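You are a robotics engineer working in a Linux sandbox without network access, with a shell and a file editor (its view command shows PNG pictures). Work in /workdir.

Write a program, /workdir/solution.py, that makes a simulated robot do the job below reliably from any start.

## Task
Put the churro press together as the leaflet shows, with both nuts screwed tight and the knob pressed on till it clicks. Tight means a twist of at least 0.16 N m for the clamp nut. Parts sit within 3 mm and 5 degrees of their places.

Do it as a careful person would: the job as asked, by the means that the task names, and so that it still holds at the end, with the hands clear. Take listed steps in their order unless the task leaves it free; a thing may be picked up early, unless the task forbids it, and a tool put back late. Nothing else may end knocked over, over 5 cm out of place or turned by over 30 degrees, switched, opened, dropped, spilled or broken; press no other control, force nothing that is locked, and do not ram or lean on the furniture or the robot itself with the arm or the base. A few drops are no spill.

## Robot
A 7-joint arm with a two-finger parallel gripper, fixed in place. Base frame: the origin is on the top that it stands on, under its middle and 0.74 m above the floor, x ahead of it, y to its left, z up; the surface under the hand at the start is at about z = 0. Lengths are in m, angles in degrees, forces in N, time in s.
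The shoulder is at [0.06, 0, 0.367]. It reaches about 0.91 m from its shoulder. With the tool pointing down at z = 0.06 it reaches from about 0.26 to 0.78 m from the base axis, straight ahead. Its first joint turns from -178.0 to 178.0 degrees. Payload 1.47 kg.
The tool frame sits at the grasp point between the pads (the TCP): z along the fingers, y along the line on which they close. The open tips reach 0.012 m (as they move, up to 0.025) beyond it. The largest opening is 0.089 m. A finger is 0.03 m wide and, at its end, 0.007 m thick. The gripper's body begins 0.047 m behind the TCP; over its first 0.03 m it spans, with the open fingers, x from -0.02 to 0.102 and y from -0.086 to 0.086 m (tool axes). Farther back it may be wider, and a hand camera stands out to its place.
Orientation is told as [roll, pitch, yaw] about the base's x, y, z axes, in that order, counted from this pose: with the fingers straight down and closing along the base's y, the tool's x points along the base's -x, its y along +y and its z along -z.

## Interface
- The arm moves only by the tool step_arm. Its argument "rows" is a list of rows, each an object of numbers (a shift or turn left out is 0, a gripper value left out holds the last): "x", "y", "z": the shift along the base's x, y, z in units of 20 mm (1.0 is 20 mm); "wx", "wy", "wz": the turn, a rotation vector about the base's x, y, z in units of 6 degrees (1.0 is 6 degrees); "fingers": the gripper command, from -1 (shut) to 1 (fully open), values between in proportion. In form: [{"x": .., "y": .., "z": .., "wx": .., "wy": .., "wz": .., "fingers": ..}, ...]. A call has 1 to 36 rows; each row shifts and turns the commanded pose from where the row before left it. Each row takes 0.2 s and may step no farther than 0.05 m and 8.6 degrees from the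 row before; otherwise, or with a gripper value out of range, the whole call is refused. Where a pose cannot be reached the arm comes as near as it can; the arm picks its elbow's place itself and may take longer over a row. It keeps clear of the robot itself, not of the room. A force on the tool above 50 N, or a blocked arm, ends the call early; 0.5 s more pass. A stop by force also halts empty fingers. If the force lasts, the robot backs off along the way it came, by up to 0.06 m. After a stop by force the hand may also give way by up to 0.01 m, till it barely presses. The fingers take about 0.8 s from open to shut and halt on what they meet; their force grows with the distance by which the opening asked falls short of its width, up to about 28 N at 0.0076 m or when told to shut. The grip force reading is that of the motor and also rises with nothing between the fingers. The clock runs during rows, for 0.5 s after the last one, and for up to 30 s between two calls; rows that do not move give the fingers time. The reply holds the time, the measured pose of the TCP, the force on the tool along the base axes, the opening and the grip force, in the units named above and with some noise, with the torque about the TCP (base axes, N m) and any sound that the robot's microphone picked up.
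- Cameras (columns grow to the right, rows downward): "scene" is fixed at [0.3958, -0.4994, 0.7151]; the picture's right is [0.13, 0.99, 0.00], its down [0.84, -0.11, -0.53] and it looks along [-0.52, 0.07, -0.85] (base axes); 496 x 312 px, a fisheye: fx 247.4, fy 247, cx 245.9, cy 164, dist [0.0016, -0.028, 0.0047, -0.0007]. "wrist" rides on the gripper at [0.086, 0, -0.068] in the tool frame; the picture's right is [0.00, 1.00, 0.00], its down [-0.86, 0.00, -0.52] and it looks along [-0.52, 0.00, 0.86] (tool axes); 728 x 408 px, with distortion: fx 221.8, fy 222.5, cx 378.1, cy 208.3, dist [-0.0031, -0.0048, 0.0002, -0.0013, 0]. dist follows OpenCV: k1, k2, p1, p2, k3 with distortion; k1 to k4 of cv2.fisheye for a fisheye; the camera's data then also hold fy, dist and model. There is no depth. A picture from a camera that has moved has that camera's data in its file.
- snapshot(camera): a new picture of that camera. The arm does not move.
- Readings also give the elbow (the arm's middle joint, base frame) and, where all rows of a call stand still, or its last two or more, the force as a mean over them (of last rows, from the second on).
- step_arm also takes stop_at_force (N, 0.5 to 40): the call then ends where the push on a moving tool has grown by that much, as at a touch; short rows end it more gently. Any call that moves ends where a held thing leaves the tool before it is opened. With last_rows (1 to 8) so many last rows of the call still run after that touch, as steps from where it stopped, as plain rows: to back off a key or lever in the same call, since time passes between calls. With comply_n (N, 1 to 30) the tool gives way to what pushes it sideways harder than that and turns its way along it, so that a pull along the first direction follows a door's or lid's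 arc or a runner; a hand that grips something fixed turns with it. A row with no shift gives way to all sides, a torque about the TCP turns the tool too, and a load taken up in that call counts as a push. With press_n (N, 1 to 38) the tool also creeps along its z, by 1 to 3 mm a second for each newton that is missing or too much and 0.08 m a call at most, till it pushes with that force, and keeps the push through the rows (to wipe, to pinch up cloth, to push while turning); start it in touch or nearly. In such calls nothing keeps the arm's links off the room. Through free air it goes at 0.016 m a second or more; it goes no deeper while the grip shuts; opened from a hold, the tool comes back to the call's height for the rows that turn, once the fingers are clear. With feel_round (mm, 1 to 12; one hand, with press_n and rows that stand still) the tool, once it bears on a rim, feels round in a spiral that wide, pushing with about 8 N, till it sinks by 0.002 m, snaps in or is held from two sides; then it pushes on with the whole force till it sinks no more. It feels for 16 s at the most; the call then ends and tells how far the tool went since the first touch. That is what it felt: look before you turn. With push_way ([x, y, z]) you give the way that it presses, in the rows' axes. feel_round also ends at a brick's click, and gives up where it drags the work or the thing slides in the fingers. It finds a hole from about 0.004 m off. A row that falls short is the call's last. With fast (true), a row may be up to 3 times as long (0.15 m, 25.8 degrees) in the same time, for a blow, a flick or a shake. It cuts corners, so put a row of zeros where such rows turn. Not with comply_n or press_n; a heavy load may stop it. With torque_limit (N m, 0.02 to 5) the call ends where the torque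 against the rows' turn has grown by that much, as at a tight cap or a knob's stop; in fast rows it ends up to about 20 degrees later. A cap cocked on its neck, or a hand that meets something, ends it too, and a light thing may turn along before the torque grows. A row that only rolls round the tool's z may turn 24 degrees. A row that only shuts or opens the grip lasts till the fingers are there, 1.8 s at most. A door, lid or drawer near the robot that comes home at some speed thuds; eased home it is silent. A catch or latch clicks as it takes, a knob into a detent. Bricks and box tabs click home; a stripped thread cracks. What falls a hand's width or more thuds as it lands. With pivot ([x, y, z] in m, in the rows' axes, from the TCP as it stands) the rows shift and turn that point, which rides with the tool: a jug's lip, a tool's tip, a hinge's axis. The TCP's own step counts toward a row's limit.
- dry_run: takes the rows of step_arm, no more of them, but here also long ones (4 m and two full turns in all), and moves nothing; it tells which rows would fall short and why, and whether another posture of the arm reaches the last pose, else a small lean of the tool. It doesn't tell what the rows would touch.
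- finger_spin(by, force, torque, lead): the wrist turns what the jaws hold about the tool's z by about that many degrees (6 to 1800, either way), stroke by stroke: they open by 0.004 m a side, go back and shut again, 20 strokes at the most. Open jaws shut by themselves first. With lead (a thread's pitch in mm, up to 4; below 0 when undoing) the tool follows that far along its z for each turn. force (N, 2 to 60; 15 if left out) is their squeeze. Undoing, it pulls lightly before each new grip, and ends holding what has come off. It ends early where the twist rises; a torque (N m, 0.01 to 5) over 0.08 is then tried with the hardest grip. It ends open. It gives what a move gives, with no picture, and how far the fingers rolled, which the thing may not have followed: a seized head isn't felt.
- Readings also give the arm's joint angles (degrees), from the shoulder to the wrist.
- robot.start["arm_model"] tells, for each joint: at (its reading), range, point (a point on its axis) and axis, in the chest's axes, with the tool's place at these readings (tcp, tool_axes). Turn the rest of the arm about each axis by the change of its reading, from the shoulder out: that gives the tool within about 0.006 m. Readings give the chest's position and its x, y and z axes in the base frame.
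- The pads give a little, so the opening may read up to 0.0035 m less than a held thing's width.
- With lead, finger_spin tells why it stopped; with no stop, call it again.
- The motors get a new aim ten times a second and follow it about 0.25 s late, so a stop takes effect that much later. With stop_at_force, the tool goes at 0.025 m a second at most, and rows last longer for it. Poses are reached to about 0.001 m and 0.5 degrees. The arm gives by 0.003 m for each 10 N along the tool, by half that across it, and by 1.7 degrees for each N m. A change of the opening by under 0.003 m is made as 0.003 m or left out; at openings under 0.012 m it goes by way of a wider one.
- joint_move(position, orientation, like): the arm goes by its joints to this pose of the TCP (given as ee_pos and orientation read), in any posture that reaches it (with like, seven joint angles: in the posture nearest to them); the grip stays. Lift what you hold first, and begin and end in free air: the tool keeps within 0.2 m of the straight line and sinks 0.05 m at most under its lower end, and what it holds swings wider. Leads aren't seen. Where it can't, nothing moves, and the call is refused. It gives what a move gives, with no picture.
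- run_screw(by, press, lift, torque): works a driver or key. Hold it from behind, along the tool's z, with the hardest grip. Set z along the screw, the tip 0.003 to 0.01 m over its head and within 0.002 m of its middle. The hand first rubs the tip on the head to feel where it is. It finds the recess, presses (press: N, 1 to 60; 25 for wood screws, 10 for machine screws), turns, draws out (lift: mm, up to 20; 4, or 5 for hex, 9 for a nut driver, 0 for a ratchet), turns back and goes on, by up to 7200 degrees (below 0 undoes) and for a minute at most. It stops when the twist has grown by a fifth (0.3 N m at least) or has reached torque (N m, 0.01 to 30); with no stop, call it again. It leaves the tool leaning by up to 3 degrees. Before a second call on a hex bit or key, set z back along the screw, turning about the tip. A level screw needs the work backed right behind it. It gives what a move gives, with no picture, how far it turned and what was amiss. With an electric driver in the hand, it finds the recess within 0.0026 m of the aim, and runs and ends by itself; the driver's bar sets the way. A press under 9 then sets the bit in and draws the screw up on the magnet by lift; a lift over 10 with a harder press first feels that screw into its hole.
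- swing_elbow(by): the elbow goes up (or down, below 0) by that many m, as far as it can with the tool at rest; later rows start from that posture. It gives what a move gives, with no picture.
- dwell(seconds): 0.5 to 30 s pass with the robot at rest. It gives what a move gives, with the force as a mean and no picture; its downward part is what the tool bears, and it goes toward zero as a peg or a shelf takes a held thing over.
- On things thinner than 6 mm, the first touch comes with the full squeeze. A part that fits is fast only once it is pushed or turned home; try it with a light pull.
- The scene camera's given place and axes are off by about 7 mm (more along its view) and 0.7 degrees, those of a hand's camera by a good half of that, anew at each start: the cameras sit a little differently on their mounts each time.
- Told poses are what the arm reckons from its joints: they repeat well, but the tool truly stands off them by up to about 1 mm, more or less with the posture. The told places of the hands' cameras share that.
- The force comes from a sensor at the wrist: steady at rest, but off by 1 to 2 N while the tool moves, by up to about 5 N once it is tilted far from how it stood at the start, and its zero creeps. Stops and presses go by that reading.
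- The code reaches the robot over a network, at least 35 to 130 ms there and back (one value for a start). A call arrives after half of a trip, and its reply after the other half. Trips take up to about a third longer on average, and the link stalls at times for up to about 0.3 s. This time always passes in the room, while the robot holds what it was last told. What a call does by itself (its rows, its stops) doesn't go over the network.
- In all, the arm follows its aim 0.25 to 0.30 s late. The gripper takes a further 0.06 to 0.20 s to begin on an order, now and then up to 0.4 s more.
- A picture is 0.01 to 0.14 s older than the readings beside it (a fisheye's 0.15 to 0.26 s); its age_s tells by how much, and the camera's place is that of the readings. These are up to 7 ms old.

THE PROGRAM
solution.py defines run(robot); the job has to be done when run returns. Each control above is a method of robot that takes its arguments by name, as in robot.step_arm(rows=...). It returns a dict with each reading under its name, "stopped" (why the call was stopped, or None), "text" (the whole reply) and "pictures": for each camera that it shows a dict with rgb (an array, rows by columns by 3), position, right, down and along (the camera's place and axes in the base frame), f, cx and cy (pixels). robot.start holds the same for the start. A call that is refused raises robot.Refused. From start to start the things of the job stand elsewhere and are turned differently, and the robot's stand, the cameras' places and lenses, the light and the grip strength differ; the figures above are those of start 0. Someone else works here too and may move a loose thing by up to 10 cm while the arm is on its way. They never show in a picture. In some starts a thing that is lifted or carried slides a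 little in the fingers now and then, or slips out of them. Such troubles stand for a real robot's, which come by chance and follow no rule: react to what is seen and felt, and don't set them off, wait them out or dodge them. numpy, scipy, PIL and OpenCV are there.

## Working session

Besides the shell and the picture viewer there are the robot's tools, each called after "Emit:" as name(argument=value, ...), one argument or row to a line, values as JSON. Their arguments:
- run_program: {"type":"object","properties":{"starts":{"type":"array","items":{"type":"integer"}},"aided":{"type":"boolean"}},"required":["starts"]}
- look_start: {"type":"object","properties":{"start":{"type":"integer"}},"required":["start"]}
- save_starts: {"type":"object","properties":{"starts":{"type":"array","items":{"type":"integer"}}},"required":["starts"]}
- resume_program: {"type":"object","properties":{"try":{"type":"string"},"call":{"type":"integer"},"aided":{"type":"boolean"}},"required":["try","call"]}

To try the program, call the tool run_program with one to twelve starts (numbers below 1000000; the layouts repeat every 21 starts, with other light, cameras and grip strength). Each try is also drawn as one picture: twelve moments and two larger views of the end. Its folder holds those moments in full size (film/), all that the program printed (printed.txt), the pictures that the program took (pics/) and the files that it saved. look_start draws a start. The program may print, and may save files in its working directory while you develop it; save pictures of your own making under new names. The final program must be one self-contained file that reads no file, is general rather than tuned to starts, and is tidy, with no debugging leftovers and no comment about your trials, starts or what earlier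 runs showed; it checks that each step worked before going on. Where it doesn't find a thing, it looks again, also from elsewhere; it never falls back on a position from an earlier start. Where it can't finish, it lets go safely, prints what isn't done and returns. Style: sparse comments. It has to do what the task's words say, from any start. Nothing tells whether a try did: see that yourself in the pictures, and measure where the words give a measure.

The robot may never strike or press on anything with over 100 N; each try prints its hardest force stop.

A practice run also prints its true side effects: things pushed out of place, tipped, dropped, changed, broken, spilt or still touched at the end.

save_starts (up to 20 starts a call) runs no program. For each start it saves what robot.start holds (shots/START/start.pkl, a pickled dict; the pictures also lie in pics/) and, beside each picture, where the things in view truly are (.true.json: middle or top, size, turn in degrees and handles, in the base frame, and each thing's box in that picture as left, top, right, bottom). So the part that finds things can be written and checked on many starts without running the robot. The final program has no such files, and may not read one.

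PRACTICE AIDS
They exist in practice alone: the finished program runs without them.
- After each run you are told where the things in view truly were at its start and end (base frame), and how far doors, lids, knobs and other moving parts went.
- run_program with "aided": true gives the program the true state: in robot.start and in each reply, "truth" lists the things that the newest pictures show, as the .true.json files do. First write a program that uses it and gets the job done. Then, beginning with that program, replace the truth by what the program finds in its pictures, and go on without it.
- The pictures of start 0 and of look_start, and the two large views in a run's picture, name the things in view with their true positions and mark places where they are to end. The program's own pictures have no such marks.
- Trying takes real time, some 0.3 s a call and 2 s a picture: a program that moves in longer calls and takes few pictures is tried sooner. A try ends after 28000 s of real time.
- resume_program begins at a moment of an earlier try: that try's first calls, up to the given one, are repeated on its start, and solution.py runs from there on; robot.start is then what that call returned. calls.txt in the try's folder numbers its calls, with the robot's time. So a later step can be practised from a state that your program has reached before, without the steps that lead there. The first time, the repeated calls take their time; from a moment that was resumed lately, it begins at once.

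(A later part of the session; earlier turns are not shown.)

```bash
cd /workdir; ls; wc -l src/* dev/*.py; cat build.sh; cat src/a_geom.py src/b_arm.py
```

```text
L
S
build.sh
dev
pics
runs
shots
solution.py
src
start0
   192 src/a_geom.py
   146 src/b_arm.py
   118 src/c_parts.py
   282 src/d_vision.py
   156 src/e_table.py
   203 src/f_plan.py
   208 src/g_hand.py
   182 src/h_job.py
    40 dev/base.py
    50 dev/base2.py
    32 dev/col.py
    75 dev/hook.py
    24 dev/kin.py
    27 dev/lib.py
    16 dev/m1.py
    31 dev/m2.py
    11 dev/m3.py
    84 dev/meas.py
     9 dev/mont.py
    17 dev/o2.py
    18 dev/ov.py
    26 dev/over.py
    16 dev/resume.py
     8 dev/sharp.py
     9 dev/snapmont.py
    12 dev/t1.py
     8 dev/t10.py
    11 dev/t11.py
    23 dev/t12.py
    23 dev/t13.py
    25 dev/t14.py
    15 dev/t15.py
    17 dev/t2.py
    12 dev/t3.py
    17 dev/t4.py
    16 dev/t5.py
    22 dev/t6.py
    26 dev/t7.py
     4 dev/t8.py
     8 dev/t9.py
    13 dev/t_noz.py
    13 dev/t_pl.py
    27 dev/t_survey.py
    23 dev/t_topple.py
    54 dev/tune.py
    18 dev/vis.py
    12 dev/vm.py
  2379 total
#!/bin/bash
cd /workdir
if [ "$1" = final ]; then cat src/[a-z]_*.py > solution.py; else cat src/[a-z]_*.py dev/hook.py "$@" > solution.py; fi
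python3 -c "import ast;ast.parse(open('solution.py').read())"
"""Puts the churro press together, guided by the wrist camera and the force sensor."""
from collections import namedtuple
from contextlib import suppress
from functools import cached_property, lru_cache
from itertools import islice, product

import cv2
import numpy as np
from scipy.ndimage import gaussian_filter1d
from scipy.spatial.transform import Rotation

UP = np.array([0.0, 0.0, 1.0])
DOWN = np.diag([1.0, -1.0, -1.0])  # fingers down, camera towards +x
SHOULDER = np.array([0.06, 0.0, 0.367])
FULL_OPEN = 0.089


class Failed(Exception):
    """A step did not work."""


# ---------------------------------------------------------------- geometry

def rotation(vector):
    return cv2.Rodrigues(np.asarray(vector, float))[0]


def rotvec(matrix):
    return Rotation.from_matrix(matrix).as_rotvec()


def about_z(angle):
    return rotation(UP * angle)


def wrap(angle):
    return (angle + np.pi) % (2 * np.pi) - np.pi


def unit(vector):
    return vector / max(np.linalg.norm(vector), 1e-9)


def frame(position, axes=None):
    pose = np.eye(4)
    pose[:len(position), 3] = position
    if axes is not None:
        pose[:3, :3] = axes
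    return pose


def flat(x, y, yaw=0.0, z=0.0):
    return frame([x, y, z], about_z(yaw))


def shifted(pose, by):
    return frame(by) @ pose


def raised(pose, by):
    return shifted(pose, UP * by)


def inverse(pose):
    return np.linalg.inv(pose)


def apply(pose, points):
    return np.asarray(points) @ pose[:3, :3].T + pose[:3, 3]


def heading(pose):
    return np.arctan2(pose[1, 0], pose[0, 0])


def gap(a, b):
    return np.linalg.norm(a[:2, 3] - b[:2, 3])


def swing(start, end):
    """The shortest rotation vector from one direction to another."""
    axis = np.cross(start, end)
    return unit(axis) * np.arctan2(np.linalg.norm(axis), start @ end)


def to_polar(pose):
    """Azimuth, radius, height, radial and sideways lean, and wrist roll of a tool pose."""
    x, y = pose[:2, 3] - SHOULDER[:2]
    azimuth = np.arctan2(y, x)
    local = about_z(-azimuth) @ pose[:3, :3]
    lean = swing(-UP, local[:, 2])
    roll = heading(rotation(-lean) @ local)
    return np.array([azimuth, np.hypot(x, y), pose[2, 3], -lean[1], lean[0], roll])


def from_polar(azimuth, radius, height, outward=0.0, sideways=0.0, roll=0.0):
    turn = about_z(azimuth)
    axes = turn @ rotation([sideways, -outward, 0]) @ about_z(roll) @ DOWN
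    return frame(turn @ [radius, 0, height] + [*SHOULDER[:2], 0], axes)


# ---------------------------------------------------------------- the robot's body

UPPER_ARM, FOREARM, FOREARM_BEND = 0.2977, 0.3512, np.radians(12.75)
WRIST_BACK, WRIST_ASIDE, STRETCH = 0.2467, 0.076, 0.644
Posture = namedtuple('Posture', 'joints spheres')


def posture(pose):
    """Joint angles and link spheres for a tool pose with the elbow up; None out of reach."""
    along = pose[:3, 2]
    bend = pose[:3, 3] - WRIST_BACK * along
    outward = unit((bend - SHOULDER) * [1, 1, 0])
    aside = unit(outward - outward @ along * along)
    for _ in range(6):
        wrist = bend - WRIST_ASIDE * aside
        span = wrist - SHOULDER
        outward = unit(span * [1, 1, 0])
        length = np.clip(np.linalg.norm(span), 0.14, STRETCH)
        pitch = np.arctan2(span @ outward, span[2])
        upper = pitch - np.arccos((UPPER_ARM ** 2 + length ** 2 - FOREARM ** 2) / (2 * UPPER_ARM * length))
        lower = pitch + np.arccos((FOREARM ** 2 + length ** 2 - UPPER_ARM ** 2) / (2 * FOREARM * length))
        lower += FOREARM_BEND
        forearm = np.sin(lower) * outward + np.cos(lower) * UP
        aside = unit(0.1 * aside + np.sign(forearm @ aside) * (forearm - forearm @ along * along))
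    hinge, level = np.cross(aside, along), np.cross(UP, outward)
    if not 0.09 < np.linalg.norm(span) < STRETCH or hinge @ level < 0.3:
        return None
    joints = np.degrees([np.arctan2(outward[1], outward[0]), upper - 0.177, 0, lower - upper + 0.177,
                         np.arctan2(np.cross(level, hinge) @ forearm, level @ hinge),
                         np.arctan2(forearm @ aside, forearm @ along),
                         np.arctan2(-aside @ pose[:3, 1], aside @ pose[:3, 0])])
    elbow = SHOULDER + UPPER_ARM * (np.sin(upper) * outward + np.cos(upper) * UP)
    spheres = [[*elbow, 0.065], [*bend, 0.042], [*(bend + wrist) / 2, 0.042]]
    spheres += [[*wrist + hinge * side, 0.04] for side in (-0.04, 0.04)]
    spheres += [[*wrist - forearm * back, min(0.04 + back / 4, 0.052)] for back in np.arange(0, 0.33, 0.025)]
    return Posture(joints, np.array(spheres))


def tip_reach(opening):
    """How far the fingertips stand beyond the TCP."""
    return np.interp(opening, [0, 0.018, 0.036, 0.053, 0.071, 0.089],
                     [0.0246, 0.0251, 0.0245, 0.0225, 0.0183, 0.0123])


@lru_cache(maxsize=None)
def finger_spheres(opening):
    tip = tip_reach(opening)
    profile = [(0.0035, 0.0035, 0.0035), (0.0035, 0.01, 0.0035), (0.006, 0.018, 0.006), (0.007, 0.028, 0.007),
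               (0.011, 0.042, 0.011), (0.02, 0.058, 0.013), (0.029, 0.075, 0.014)]
    return np.array([[x * (0.016 - size), side * (opening / 2 + out), tip - back, size]
                     for out, back, size in profile for side in (-1, 1) for x in (-1, -0.33, 0.33, 1)])


HAND_SPHERES = np.array(
    [[0, y, -0.067, 0.021] for y in np.linspace(-0.04, 0.04, 5)]
    + [[0, y, z, 0.038] for y in (-0.018, 0, 0.018) for z in (-0.1, -0.125)]
    + [[0, 0, z, 0.05] for z in (-0.15, -0.175)] + [[0, 0, z, 0.042] for z in (-0.2, -0.225)]
    + [[x, 0, z, 0.008] for x in np.arange(0.03, 0.09, 0.01) for z in (-0.062, -0.085)]
    + [[0.1, 0, -0.066, 0.02], [0.1, 0, -0.082, 0.018], [-0.04, 0, -0.098, 0.021], [-0.04, 0, -0.112, 0.021]])


def placed(pose, spheres):
    return np.c_[apply(pose, spheres[:, :3]), spheres[:, 3]]


def column(pose, half, top, corner=0.0, at=(0, 0), bottom=-1.0):
    """An obstacle: an upright box with rounded corners."""
    x, y, _ = apply(pose, [*at, 0])
    return [x, y, heading(pose), half[0] - corner, half[1] - corner, corner, top, bottom]


def pillar(pose, radius, top, at=(0, 0)):
    return column(pose, (radius, radius), top, radius, at)


def clearance(spheres, columns):
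    if not len(columns):
        return 1.0
    x, y, yaw, half_x, half_y, corner, top, bottom = np.array(columns).T
    dx, dy = spheres[:, :1] - x, spheres[:, 1:2] - y
    u = abs(dx * np.cos(yaw) + dy * np.sin(yaw)) - half_x
    v = abs(dy * np.cos(yaw) - dx * np.sin(yaw)) - half_y
    side = np.hypot(u.clip(0), v.clip(0)) + np.maximum(u, v).clip(None, 0) - corner
    over = np.maximum(spheres[:, 2:3] - top, bottom - spheres[:, 2:3])
    distance = np.hypot(side.clip(0), over.clip(0)) + np.maximum(side, over).clip(None, 0)
    return (distance - spheres[:, 3:]).min()


MOUNT = [column(flat(0, 0.04), (0.138, 0.17), 0.1, bottom=0.055), pillar(flat(0, 0), 0.125, 0.1),
         pillar(flat(*SHOULDER[:2]), 0.066, 0.42), pillar(flat(-0.1, 0.19), 0.05, 1.0)]


# ---------------------------------------------------------------- moving

class Slipped(Failed):
    """The part has left the fingers."""


class Refusal(Failed):
    """The robot did not take a call."""


def rows_along(start, poses):
    rows = []
    for pose in poses:
        shift = (pose[:3, 3] - start[:3, 3]) / 0.02
        turn = np.degrees(rotvec(pose[:3, :3] @ start[:3, :3].T)) / 6
        rows.append(dict(zip(('x', 'y', 'z', 'wx', 'wy', 'wz'), map(float, [*shift, *turn]))))
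        start = pose
    return rows


def between(start, end, step):
    shift, turn = end[:3, 3] - start[:3, 3], rotvec(end[:3, :3] @ start[:3, :3].T)
    count = int(max(np.linalg.norm(shift) / step, np.linalg.norm(turn) / 0.145) + 0.999) or 1
    return [frame(start[:3, 3] + shift * s, rotation(turn * s) @ start[:3, :3])
            for s in np.arange(1, count + 1) / count]


def within_reach(polar):
    """The pose, drawn in or pushed out as far as the arm needs it."""
    polar = np.array(polar)
    polar[1] = max(polar[1], np.interp(polar[2], [0.08, 0.28], [0.0, 0.22]))
    while posture(from_polar(*polar)) is None and polar[1] > 0.4:
        polar[1] -= 0.004
    return from_polar(*polar)


def leg(start, end):
    """Poses round the base from one polar pose to another, with the wrist inside its range."""
    change = end - start
    shift = np.linalg.norm(change[:3] * [max(start[1], end[1]), 1, 1])
    turn = abs(change[0] + change[5]) + np.hypot(*change[3:5])
    count = int(max(shift / 0.042, turn / 0.135, abs(change[5]) / 0.2) + 0.99)
    return [within_reach(start + change * step / count) for step in range(1, count + 1)]


def route(start, end, height, inside=1.0):
    """The poses up to a height, across (turning no farther out than inside) and down."""
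    a, b = to_polar(start), to_polar(end)
    corners = [np.r_[p[0], min(p[1], limit), max(p[2], height), p[3:]]
               for p, limit in ((a, 1), (a, inside), (b, inside), (b, 1))]
    across = [pose for p, q in zip(corners, corners[1:]) for pose in leg(p, q)]
    return leg(a, corners[0]), across, leg(corners[-1], b)[:-1] + [end]


def euler(pose):
    return Rotation.from_matrix(pose[:3, :3] @ np.diag([-1, 1, -1])).as_euler('xyz', degrees=True).tolist()


class Arm:
    def __init__(self, robot):
        self.robot = robot
        self.reading = robot.start
        self.aim = self.pose
        self.holding = self.clicked = False

    @property
    def pose(self):
        axes = Rotation.from_euler('xyz', self.reading['orientation'], degrees=True).as_matrix()
        return frame(self.reading['ee_pos'], axes @ np.diag([-1, 1, -1]))

    @property
    def opening(self):
        return self.reading['opening']

    @property
    def bumped(self):
        return any(word in (self.reading['stopped'] or '') for word in ('force', 'blocked'))

    def call(self, control, **arguments):
        try:
            self.reading = getattr(self.robot, control)(**arguments)
        except self.robot.Refused as refusal:
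            raise Refusal(f'the robot refused a move ({refusal})')
        self.clicked |= any(f'heard: {sound}' in self.reading['text'] for sound in ('snap', 'click'))
        if self.holding and 'left the tool' in self.reading['text']:
            self.aim, self.holding = self.pose, False
            raise Slipped('it slipped out of the fingers')

    def follow(self, poses, still=0, **options):
        """Runs through the poses; False if the arm was stopped or fell short."""
        poses = [step for a, b in zip([self.aim] + poses, poses) for step in between(a, b, 0.049)]
        poses += poses[-1:] * still
        for first in range(0, len(poses), 36):
            batch = poses[first:first + 36]
            self.call('step_arm', rows=rows_along(self.aim, batch), **options)
            self.aim = batch[-1]
            if self.reading['stopped'] or np.linalg.norm(self.pose[:3, 3] - self.aim[:3, 3]) > 0.004:
                self.aim = self.pose
                return False
        return True

    def move(self, pose, step=0.04, **options):
        return self.follow(between(self.aim, pose, step), **options)

    def lift(self, by, step=0.02):
        return self.move(raised(self.aim, by), step)

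    def can_follow(self, poses, opening):
        rows = rows_along(self.aim, poses[::-int(len(poses) / 30 + 1)][::-1])
        rows[0]['fingers'] = 2 * opening / FULL_OPEN - 1
        try:
            return 'fall short' not in self.robot.dry_run(rows=rows)['text']
        except self.robot.Refused:
            return False

    def repose(self, pose):
        """Goes by the joints to the pose, with the elbow up."""
        with suppress(Refusal):
            self.call('joint_move', position=pose[:3, 3].tolist(), orientation=euler(pose),
                      like=posture(pose).joints.tolist())
            self.aim = pose

    def drift(self):
        plan = posture(self.aim)
        return abs(plan.joints - self.reading['joint angles']).max() if plan else 0.0

    def straighten(self):
        """Brings the elbow back up if the arm has drifted from the planned posture."""
        if self.drift() > 12:
            self.repose(self.aim)

    def level(self):
        """Points the tool straight down where it stands, with the elbow up."""
        self.aim = self.pose
        self.move(frame(self.aim[:3, 3], rotation(swing(self.aim[:3, 2], -UP)) @ self.aim[:3, :3]))
        if self.drift() > 20:
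            with suppress(Refusal):
                self.call('swing_elbow', by=0.2)

    def grip(self, opening):
        self.call('step_arm', rows=[{'fingers': float(np.clip(2 * opening / FULL_OPEN - 1, -1, 1))}])

    def rest(self, seconds=0.5):
        self.call('dwell', seconds=seconds)
```

```bash
cd /workdir; cat src/c_parts.py src/d_vision.py
```

```text
# ---------------------------------------------------------------- the parts
# Each has its origin under its middle and x along its length.

ALL, NEAR, FAR = 0, 1, -1


def edge(half, corner, z, side=ALL, at=0.0):
    """Points, outward normals and visible side of a level outline."""
    rows = []
    inner = np.array(half) - corner
    for quarter, sign in enumerate(([1, 1], [-1, 1], [-1, -1], [1, -1])):
        start = quarter * np.pi / 2
        count = int(np.clip(corner / 0.0018, 4, 14))
        for angle in start + (np.arange(count) + 0.5) / count * np.pi / 2:
            normal = np.array([np.cos(angle), np.sin(angle)])
            rows.append([*inner * sign + corner * normal, z, *normal, 0, side])
        normal, length = np.array([np.cos(start), np.sin(start)]), inner[1 - quarter % 2]
        for s in np.linspace(-length, length, int(length / 0.0016)):
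            rows.append([*normal * half + s * normal[::-1], z, *normal, 0, side])
    return np.array(rows) + [at, 0, 0, 0, 0, 0, 0]


def circle(radius, z, side=ALL, at=0.0):
    return edge((radius, radius), radius, z, side, at)


Solid = namedtuple('Solid', 'half corner bottom top at', defaults=[0.0])


def drum(radius, bottom, top, at=0.0):
    return Solid((radius, radius), radius, bottom, top, at)


class Part:
    """A part's shape and looks; tilts are those in degrees at which it can come to rest."""

    def __init__(self, colour, level, solids, edges, hole=0.0, tilts=(0,)):
        self.colour, self.level, self.solids, self.hole, self.tilts = colour, level, solids, hole, np.radians(tilts)
        self.edges = np.vstack(edges)
        self.half, self.corner = max(solids)[:2]
        self.height = max(solid.top for solid in solids)
        self.long = self.half[0] > self.half[1]
        self.hulls = [np.vstack([edge(solid.half, solid.corner, z, at=solid.at)[::2, :3] for z in solid[2:4]])
                      for solid in solids]
        self.points = np.vstack(self.hulls)
        self.spheres = np.unique([[x, 0, z, half[1]] for half, _, bottom, top, _ in solids
                                  for x in np.linspace(-1, 1, 7) * (half[0] - half[1])
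                                  for z in np.arange(bottom + 0.6 * half[1], max(top, bottom + half[1]), 0.015)], axis=0)

    def middle(self, pose):
        return apply(pose, [0, 0, self.height / 2])

    def resting(self, middle, yaw=0.0, tilt=0.0):
        """Its pose on the table, with its top tilted towards the yaw."""
        pose = frame(middle[:2], about_z(yaw) @ rotation([0, tilt, 0])) @ frame([0, 0, -self.height / 2])
        return raised(pose, -apply(pose, self.points)[:, 2].min())


def slab(colour, half, corner, height, holes, hole=0.0):
    outline = [edge(half, corner, height), edge(half, corner, 0, NEAR)]
    return Part(colour, height / 2, [Solid(half, corner, 0, height)],
                outline + [circle(radius, height, ALL, x) for x, radius in holes], hole)


POST, POST_TOP, POST_SHOULDER, BASE_TOP, ROD_RADIUS = 0.078, 0.245, 0.076, 0.016, 0.0045
POSTS = (-POST, POST)
ROD_END = circle(0.0036, 0.152)
PARTS = {
    'stand': Part('teal', 0.01, [Solid((0.11, 0.065), 0.0127, 0, BASE_TOP)]
                  + [drum(radius, 0, top, x) for x in POSTS for radius, top in ((0.01, POST_SHOULDER), (0.004, POST_TOP))],
                  [edge((0.11, 0.065), 0.0127, BASE_TOP, FAR)] + [circle(0.009, POST_SHOULDER, ALL, x) for x in POSTS]
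                  + [circle(0.0031, POST_TOP, FAR, x) for x in POSTS]),
    'pan': Part('yellow', 0.009, [Solid((0.045, 0.028), 0.008, 0, 0.018)],
                [edge((0.045, 0.028), 0.008, 0.0173, FAR), edge((0.0422, 0.0252), 0.0052, 0.017, NEAR),
                 edge((0.045, 0.028), 0.008, 0.0022, NEAR)]),
    'plate': slab('grey', (0.094, 0.027), 0.009, 0.012, [(0, 0.0187), (-POST, 0.0049), (POST, 0.0049)], 0.0187),
    'bar': slab('dark', (0.094, 0.018), 0.008, 0.014, [(0, 0.0058), (-POST, 0.005), (POST, 0.005)]),
    'holder': Part('blue', 0.03, [drum(0.0175, 0, 0.014), drum(0.0295, 0.014, 0.044)],
                   [circle(0.0297, 0.044), circle(0.0297, 0.0138, NEAR)], tilts=(0, 90, 180)),
    'nozzle': Part('yellow', 0.035, [drum(0.011, 0, 0.029), drum(0.025, 0.029, 0.037)],
                   [circle(0.025, 0.037), circle(0.0246, 0.0284, NEAR), circle(0.0107, 0.037)], tilts=(0, 64, 90, 180)),
    'knob': Part('red', 0.025, [drum(0.011, 0, 0.016), drum(0.024, 0.016, 0.028), drum(0.016, 0.028, 0.034)],
                 [circle(0.0235, 0.0283, FAR), circle(0.0236, 0.0162, NEAR)], tilts=(0, 51, 90, 180)),
    'ring': Part('red', 0.004, [drum(0.025, 0, 0.008)],
                 [circle(0.0248, 0.0076, FAR), circle(0.0246, 0.0004, NEAR), circle(0.0179, 0.0073, NEAR),
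                  circle(0.0182, 0.0009, FAR)], 0.017),
    'collar': Part('green', 0.006, [drum(0.014, 0, 0.012)],
                   [circle(0.0139, 0.012), circle(0.0135, 0.0012, NEAR), circle(0.0054, 0.012)], tilts=(0, 90)),
    'barrel': Part('bright line', 0.11, [drum(0.0255, 0, 0.11)],
                   [circle(0.0255, 0.11), circle(0.0224, 0.11)], 0.0215, (0, 90)),
    'plunger': Part('pale', 0.01, [drum(0.0215, 0, 0.016), drum(ROD_RADIUS, 0.016, 0.152)],
                    [circle(0.0213, 0.016), circle(0.0213, 0.0004, NEAR)], tilts=(0, 97)),
    'nut': Part('dark', 0.008, [drum(0.0155, 0, 0.015)],
                [circle(0.0152, 0.015), circle(0.015, 0, NEAR)] + 3 * [circle(0.0042, 0.015)], tilts=(0, 90)),
    'rest': Part('bright line', 0.032, [drum(0.019, 0, 0.032)], [circle(0.019, 0.032), circle(0.012, 0.032)], 0.012),
}


def kind(name):
    return name.split()[-1]


def shape(name):
    return PARTS[kind(name)]


def tilt_of(pose):
    return np.arccos(np.clip(pose[2, 2], -1, 1))


def yaw_of(pose):
    """Like heading, but also for a part that is tilted about its y."""
    return np.arctan2(-pose[0, 1], pose[1, 1])


def upright(pose):
    return tilt_of(pose) < 0.15

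# ---------------------------------------------------------------- seeing

HUES = {'wood': (0.28, -0.32), 'grey': (0.0, 0.0), 'teal': (-0.26, 0.02), 'blue': (-0.2, 0.42), 'olive': (0.04, -0.4),
        'green': (-0.35, -0.42), 'red': (0.7, -0.14), 'yellow': (0.2, -0.92)}  # log(R/G), log(B/G)
CELL = 0.002


class Camera:
    """The wrist camera: its told seat on the hand, the error of that, and its colour cast."""

    def __init__(self, seat):
        self.seat = seat
        self.error = np.eye(4)
        self.cast = np.zeros(2)

    def balance(self, views):
        hues = np.vstack([view.hues[view.steep & (view.open_view > 0)][::7] for view in views]) - HUES['wood']
        for reach in (0.2, 0.15, 0.12):
            self.cast = np.median(hues[np.linalg.norm(hues - self.cast, axis=1) < reach], axis=0)


def told_pose(picture):
    axes = Rotation.from_matrix(np.array([picture[k] for k in ('right', 'down', 'along')]).T)
    return frame(picture['position'], axes.as_matrix())


class View:
    def __init__(self, picture, opening, camera):
        self.camera, self.told = camera, told_pose(picture)
        self.hand = self.told @ inverse(camera.seat)
        self.lens = np.array([[picture['f'], 0, picture['cx']], [0, picture['fy'], picture['cy']], [0, 0, 1]])
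        self.size = picture['rgb'].shape[1::-1]
        maps = cv2.initUndistortRectifyMap(self.lens, np.array(picture['dist'], float), None, self.lens,
                                           self.size, cv2.CV_32FC1)
        self.rgb = cv2.remap(np.asarray(picture['rgb'], np.uint8), *maps, cv2.INTER_CUBIC,
                             borderMode=cv2.BORDER_REPLICATE)
        self.open_view = np.zeros(self.size[::-1], np.uint8)
        self.open_view[3:-32, 3:-3] = 1
        fingers = finger_spheres(round(opening, 3))
        for side in (-1, 1):
            for section in range(6):
                spheres = fingers[fingers[:, 1] * side > 0][4 * section:4 * section + 8]
                self.hide(apply(self.hand, box_points(spheres)))

    @property
    def pose(self):
        return self.told @ self.camera.error

    def project(self, points, pose=None):
        pose = self.pose if pose is None else pose
        local = (points - pose[:3, 3]) @ pose[:3, :3] @ self.lens.T
        return local[..., :2] / np.maximum(local[..., 2:], 0.01)

    def hide(self, points, mask=None):
        """Marks the hull of these points as not to be looked at."""
        hull = cv2.convexHull(self.project(points).clip(-9000, 9000).astype(np.int32))
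        cv2.fillConvexPoly(self.open_view if mask is None else mask, hull, 0)

    def shows(self, pixels):
        x, y = np.moveaxis(pixels.round().clip(0, np.array(self.size) - 1).astype(int), -1, 0)
        return self.open_view[y, x] > 0

    @cached_property
    def steep(self):
        """Where the picture looks down steeply enough to tell places on the table."""
        pixels = np.dstack(np.meshgrid(np.arange(self.size[0]), np.arange(self.size[1]), [1]))
        rays = pixels @ (self.told[:3, :3] @ inverse(self.lens)).T
        return rays[..., 2] < -np.clip(self.told[2, 3] / 0.9, 0.25, 0.53) * np.linalg.norm(rays, axis=2)

    @cached_property
    def lab(self):
        return cv2.cvtColor(self.rgb.astype(np.float32) / 255, cv2.COLOR_RGB2Lab)

    @cached_property
    def log_rgb(self):
        return np.log(cv2.GaussianBlur(self.rgb.astype(np.float32), (0, 0), 0.7) + 8)

    @property
    def hues(self):
        return self.log_rgb[..., ::2] - self.log_rgb[..., 1:2]

    @cached_property
    def colours(self):
        """For each colour a map of where it shows."""
        rgb = self.log_rgb
        red, blue = np.moveaxis(self.hues - np.float32(self.camera.cast), 2, 0)
        nearest = np.argmin([(red - r) ** 2 + (blue - b) ** 2 for r, b in HUES.values()], axis=0)
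        maps = {name: nearest == i for i, name in enumerate(HUES)}
        wood = (maps['wood'] & (self.open_view > 0)).astype(np.float32)
        light = rgb[..., 1]
        around = cv2.blur(light * wood, (81, 81)) + 0.01 * (light * wood).sum() / (wood.sum() + 1)
        light = light - around / (cv2.blur(wood, (81, 81)) + 0.01)
        maps['dark'], maps['pale'] = maps['grey'] & (light < 0.1), maps['grey'] & (light > 0.1)
        maps['yellow'] |= (self.rgb[..., 1] > 235) & (blue < -0.06)
        maps['bright line'] = (cv2.morphologyEx(rgb[..., 2], cv2.MORPH_TOPHAT, np.ones((9, 9))) / 0.5).clip(0, 1)
        return {name: (255 * m).astype(np.uint8) for name, m in maps.items()}


def box_points(spheres):
    corners = np.array([[x, y, z] for x in (-1, 1) for y in (-1, 1) for z in (-1, 1)])
    return (spheres[:, None, :3] + corners * spheres[:, None, 3:]).reshape(-1, 3)


class Map:
    """A square of the table seen from straight above, put together from views."""

    def __init__(self, views, middle, reach, blind=()):
        self.views, self.count = views, int(2 * reach / CELL)
        self.corner = np.array(middle[:2]) - reach
        self.grid = self.corner + CELL * np.dstack(np.meshgrid(*[np.arange(self.count)] * 2))
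        self.masks = [view.open_view * view.steep for view in views]
        for view, mask in zip(views, self.masks):
            for points in blind:
                if (((points - view.pose[:3, 3]) @ view.pose[:3, 2]) > 0.02).all():
                    view.hide(points, mask)

    def layer(self, colour, level):
        """How much of the colour lies at that height, and by how many views each cell is seen."""
        sums = np.zeros((self.count, self.count, 2), np.float32)
        plane = np.array([[CELL, 0, self.corner[0]], [0, CELL, self.corner[1]], [0, 0, level], [0, 0, 1]])
        for view, mask in zip(self.views, self.masks):
            sums += cv2.warpPerspective(np.dstack([view.colours[colour] * mask, 255 * mask]),
                                        view.lens @ (inverse(view.pose) @ plane)[:3], (self.count, self.count),
                                        flags=cv2.INTER_LINEAR | cv2.WARP_INVERSE_MAP)
        return sums[..., 0] / np.maximum(sums[..., 1], 1), sums[..., 1] / 255

    def covers(self, name, pose):
        """The share of the part's outline that would be in view."""
        part = shape(name)
        cells = (apply(pose, part.edges[:, :3])[None, :, :2] - self.corner) / CELL
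        return (sample(self.layer(part.colour, part.level)[1], cells) > 0.5).mean()

    def find(self, name, allowed=None):
        """The best match of the part's colour and shape: its score, up to 1, and its pose."""
        part = shape(name)
        colour, seen = self.layer(part.colour, part.level)
        seen = seen.clip(0, 1)
        span = int((np.hypot(*part.half) + 0.014) / CELL)
        offsets = CELL * np.dstack(np.meshgrid(*[np.arange(-span, span + 1)] * 2))
        free = 1 if allowed is None else allowed(self.grid)
        best = (0.0, flat(*self.corner))
        for yaw in np.radians(np.arange(0, 180, 4) if shape(name).long else [0]):
            depth = outside(offsets, column(flat(0, 0, yaw), part.half, 0, part.corner))
            if part.hole:
                depth = np.maximum(depth, part.hole - np.hypot(offsets[..., 0], offsets[..., 1]))
            inner, outer = np.float32(depth < 0), np.float32((depth > 0.003) & (depth < 0.014))
            inner, outer = inner / inner.sum(), outer / outer.sum()
            score = free * cv2.filter2D((colour - 0.5) * seen, -1, inner - outer, borderType=cv2.BORDER_CONSTANT)
            cell = np.unravel_index(score.argmax(), score.shape)
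            if score[cell] > best[0]:
                best = (float(score[cell]), flat(*self.grid[cell], yaw))
        return best


def outside(points, obstacle):
    """Signed level distance of points from an obstacle."""
    x, y, yaw, half_x, half_y, corner = obstacle[:6]
    local = abs((points - [x, y]) @ about_z(yaw)[:2, :2]) - [half_x, half_y]
    return np.linalg.norm(local.clip(0), axis=-1) + local.max(axis=-1).clip(None, 0) - corner


def twist(values):
    return frame(values[:3], rotation(values[3:6]))


def trace(view, edges, pose):
    """The model's visible edge points, their pixels and their normals in the picture."""
    points, normals = apply(pose, edges[:, :3]), edges[:, 3:6] @ pose[:3, :3].T
    pixels = view.project(points)
    along = view.project(points + 1e-4 * np.cross(pose[:3, 2], normals)) - pixels
    across = along[:, ::-1] * [1, -1] / (np.linalg.norm(along, axis=1, keepdims=True) + 1e-12)
    facing = ((view.pose[:3, 3] - points) * normals).sum(axis=1)
    keep = (facing * edges[:, 6] >= 0) & view.shows(pixels)
    return edges[keep, :3], pixels[keep], across[keep]


def sample(image, pixels):
    pixels = pixels.astype(np.float32)
    return cv2.remap(image, pixels[..., 0], pixels[..., 1], cv2.INTER_CUBIC, borderMode=cv2.BORDER_REPLICATE)


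def nearest_edges(view, pixels, across, reach):
    """How far along each normal the picture has an edge, and how strong that is."""
    steps = np.arange(-reach - 2, reach + 2.01, 0.25)
    lines = pixels[:, None] + across[:, None] * steps[:, None]
    along = (across[:, ::-1] * [1, -1])[:, None]
    profile = np.mean([sample(view.lab, lines + side * along) for side in (-0.8, 0, 0.8)], axis=0)
    slope = 4 * np.linalg.norm(gaussian_filter1d(profile, 2, axis=1, order=1), axis=2)
    before, middle, after = slope[:, :-2], slope[:, 1:-1], slope[:, 2:]
    peaks = (middle >= before) & (middle > after) & (abs(steps[1:-1]) <= reach)
    best = np.arange(len(pixels)), (peaks * middle * np.exp(-(steps[1:-1] / reach) ** 2)).argmax(axis=1)
    fine = 0.125 * (before - after)[best] / np.minimum((before - 2 * middle + after)[best], -1e-9)
    return steps[1:-1][best[1]] + fine * peaks[best], (middle * peaks)[best]


def unmoved(before, after, edges, pose):
    """Whether the edges of a held part lie in the later view where they lay in the earlier."""
    _, pixels, across = trace(before, edges, pose)
    (first, strength), (second, _) = (nearest_edges(view, pixels, across, 2) for view in (before, after))
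    same = abs(first - second) < 0.6
    sets = [(strength > 3) & (abs(across[:, axis]) > 0.7) for axis in (0, 1)]
    return all(same[chosen].mean() > 0.6 for chosen in sets if chosen.any())


def best_placed(view, edges, poses):
    """Of these poses, which lie near one another, the one that puts the model on the strongest edges."""
    middle = poses[len(poses) // 2]
    points, _, across = trace(view, edges, middle)
    if len(points) < 8:
        return middle
    pixels = view.project(np.array([apply(pose, points) for pose in poses]))
    step = sample(view.lab, pixels + 0.7 * across) - sample(view.lab, pixels - 0.7 * across)
    return poses[np.sqrt(np.linalg.norm(step, axis=-1)).mean(axis=1).argmax()]


def around(pose, reach):
    line = np.linspace(-reach, reach, 2 * int(reach / 0.0008) + 1)
    return [shifted(pose, [x, y]) for x in line for y in line]


def fit(views, edges, pose, spread, basis=None, reaches=(3, 2, 1.5), seat_spread=None):
    """Lays the model's edges on those in the views, moving it within the spread of each axis of the basis.

    With seat_spread the camera's seat is corrected too. Returns the pose and the share of edges that match.
    """
    camera = views[0].camera
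    basis = pose if basis is None else basis
    local, seat = inverse(basis) @ pose, camera.error
    spread = np.r_[spread, np.zeros(6) if seat_spread is None else seat_spread]
    free = np.flatnonzero(spread)

    def unpack(x):
        values = np.zeros(12)
        values[free] = x * spread[free]
        return basis @ twist(values[:6]) @ local, seat @ twist(values[6:])

    def misses(x):
        model, error = unpack(x)
        return np.concatenate([((view.project(apply(model, points), view.told @ error) - found) * across).sum(axis=1)
                               for view, points, found, across in matches])

    x = np.zeros(len(free))
    for reach in reaches:
        matches, tried = [], 0
        for view in views:
            points, pixels, across = trace(view, edges, pose)
            if len(points):
                offset, strength = nearest_edges(view, pixels, across, reach)
                good = strength > 1.5
                matches.append((view, points[good], (pixels + across * offset[:, None])[good], across[good]))
                tried += len(points)
        if tried < 12:
            return pose, 0.0
        slopes = np.array([misses(x + step) - misses(x) for step in 0.01 * np.eye(len(x))]).T / 0.01
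        for scale in (reach, reach / 2, reach / 4, reach / 4):
            miss = misses(x)
            weighted = slopes.T / (1 + (miss / scale) ** 2)
            x = x - np.linalg.solve(weighted @ slopes + np.eye(len(x)), weighted @ miss + x)
        pose, camera.error = unpack(x)
    return pose, (abs(misses(x)) < 0.7).sum() / tried


STRAIGHT, ASKEW = [0.0004, 0.0003, 0.003, 0.003, 0.005, 0.005], [0.003, 0.0005, 0.003, 0.005, 0.08, 0.01]


def fit_held(view, edges, pose, spread):
    return fit([view], edges, pose, spread, view.hand @ frame([0, 0, 0.015]))


def slid_to(view, edges, pose):
    """Where a held part has slid: straight down between the pads, unless another way fits clearly better."""
    pads = view.hand @ frame([0, 0, 0.015])

    def best(xs, zs, tilts, spread):
        poses = [pads @ frame([x, 0, z], rotation([0, tilt, 0])) @ inverse(pads) @ pose
                 for x, z, tilt in product(xs, zs, np.radians(tilts))]
        return fit_held(view, edges, best_placed(view, edges, poses), spread)

    straight = best([0], np.arange(-0.004, 0.012, 0.0005), [0], STRAIGHT)
    askew = best(np.linspace(-0.008, 0.008, 17), np.linspace(-0.006, 0.01, 17), np.linspace(-12, 12, 9), ASKEW)
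    return askew if askew[1] > straight[1] + 0.15 else straight
```

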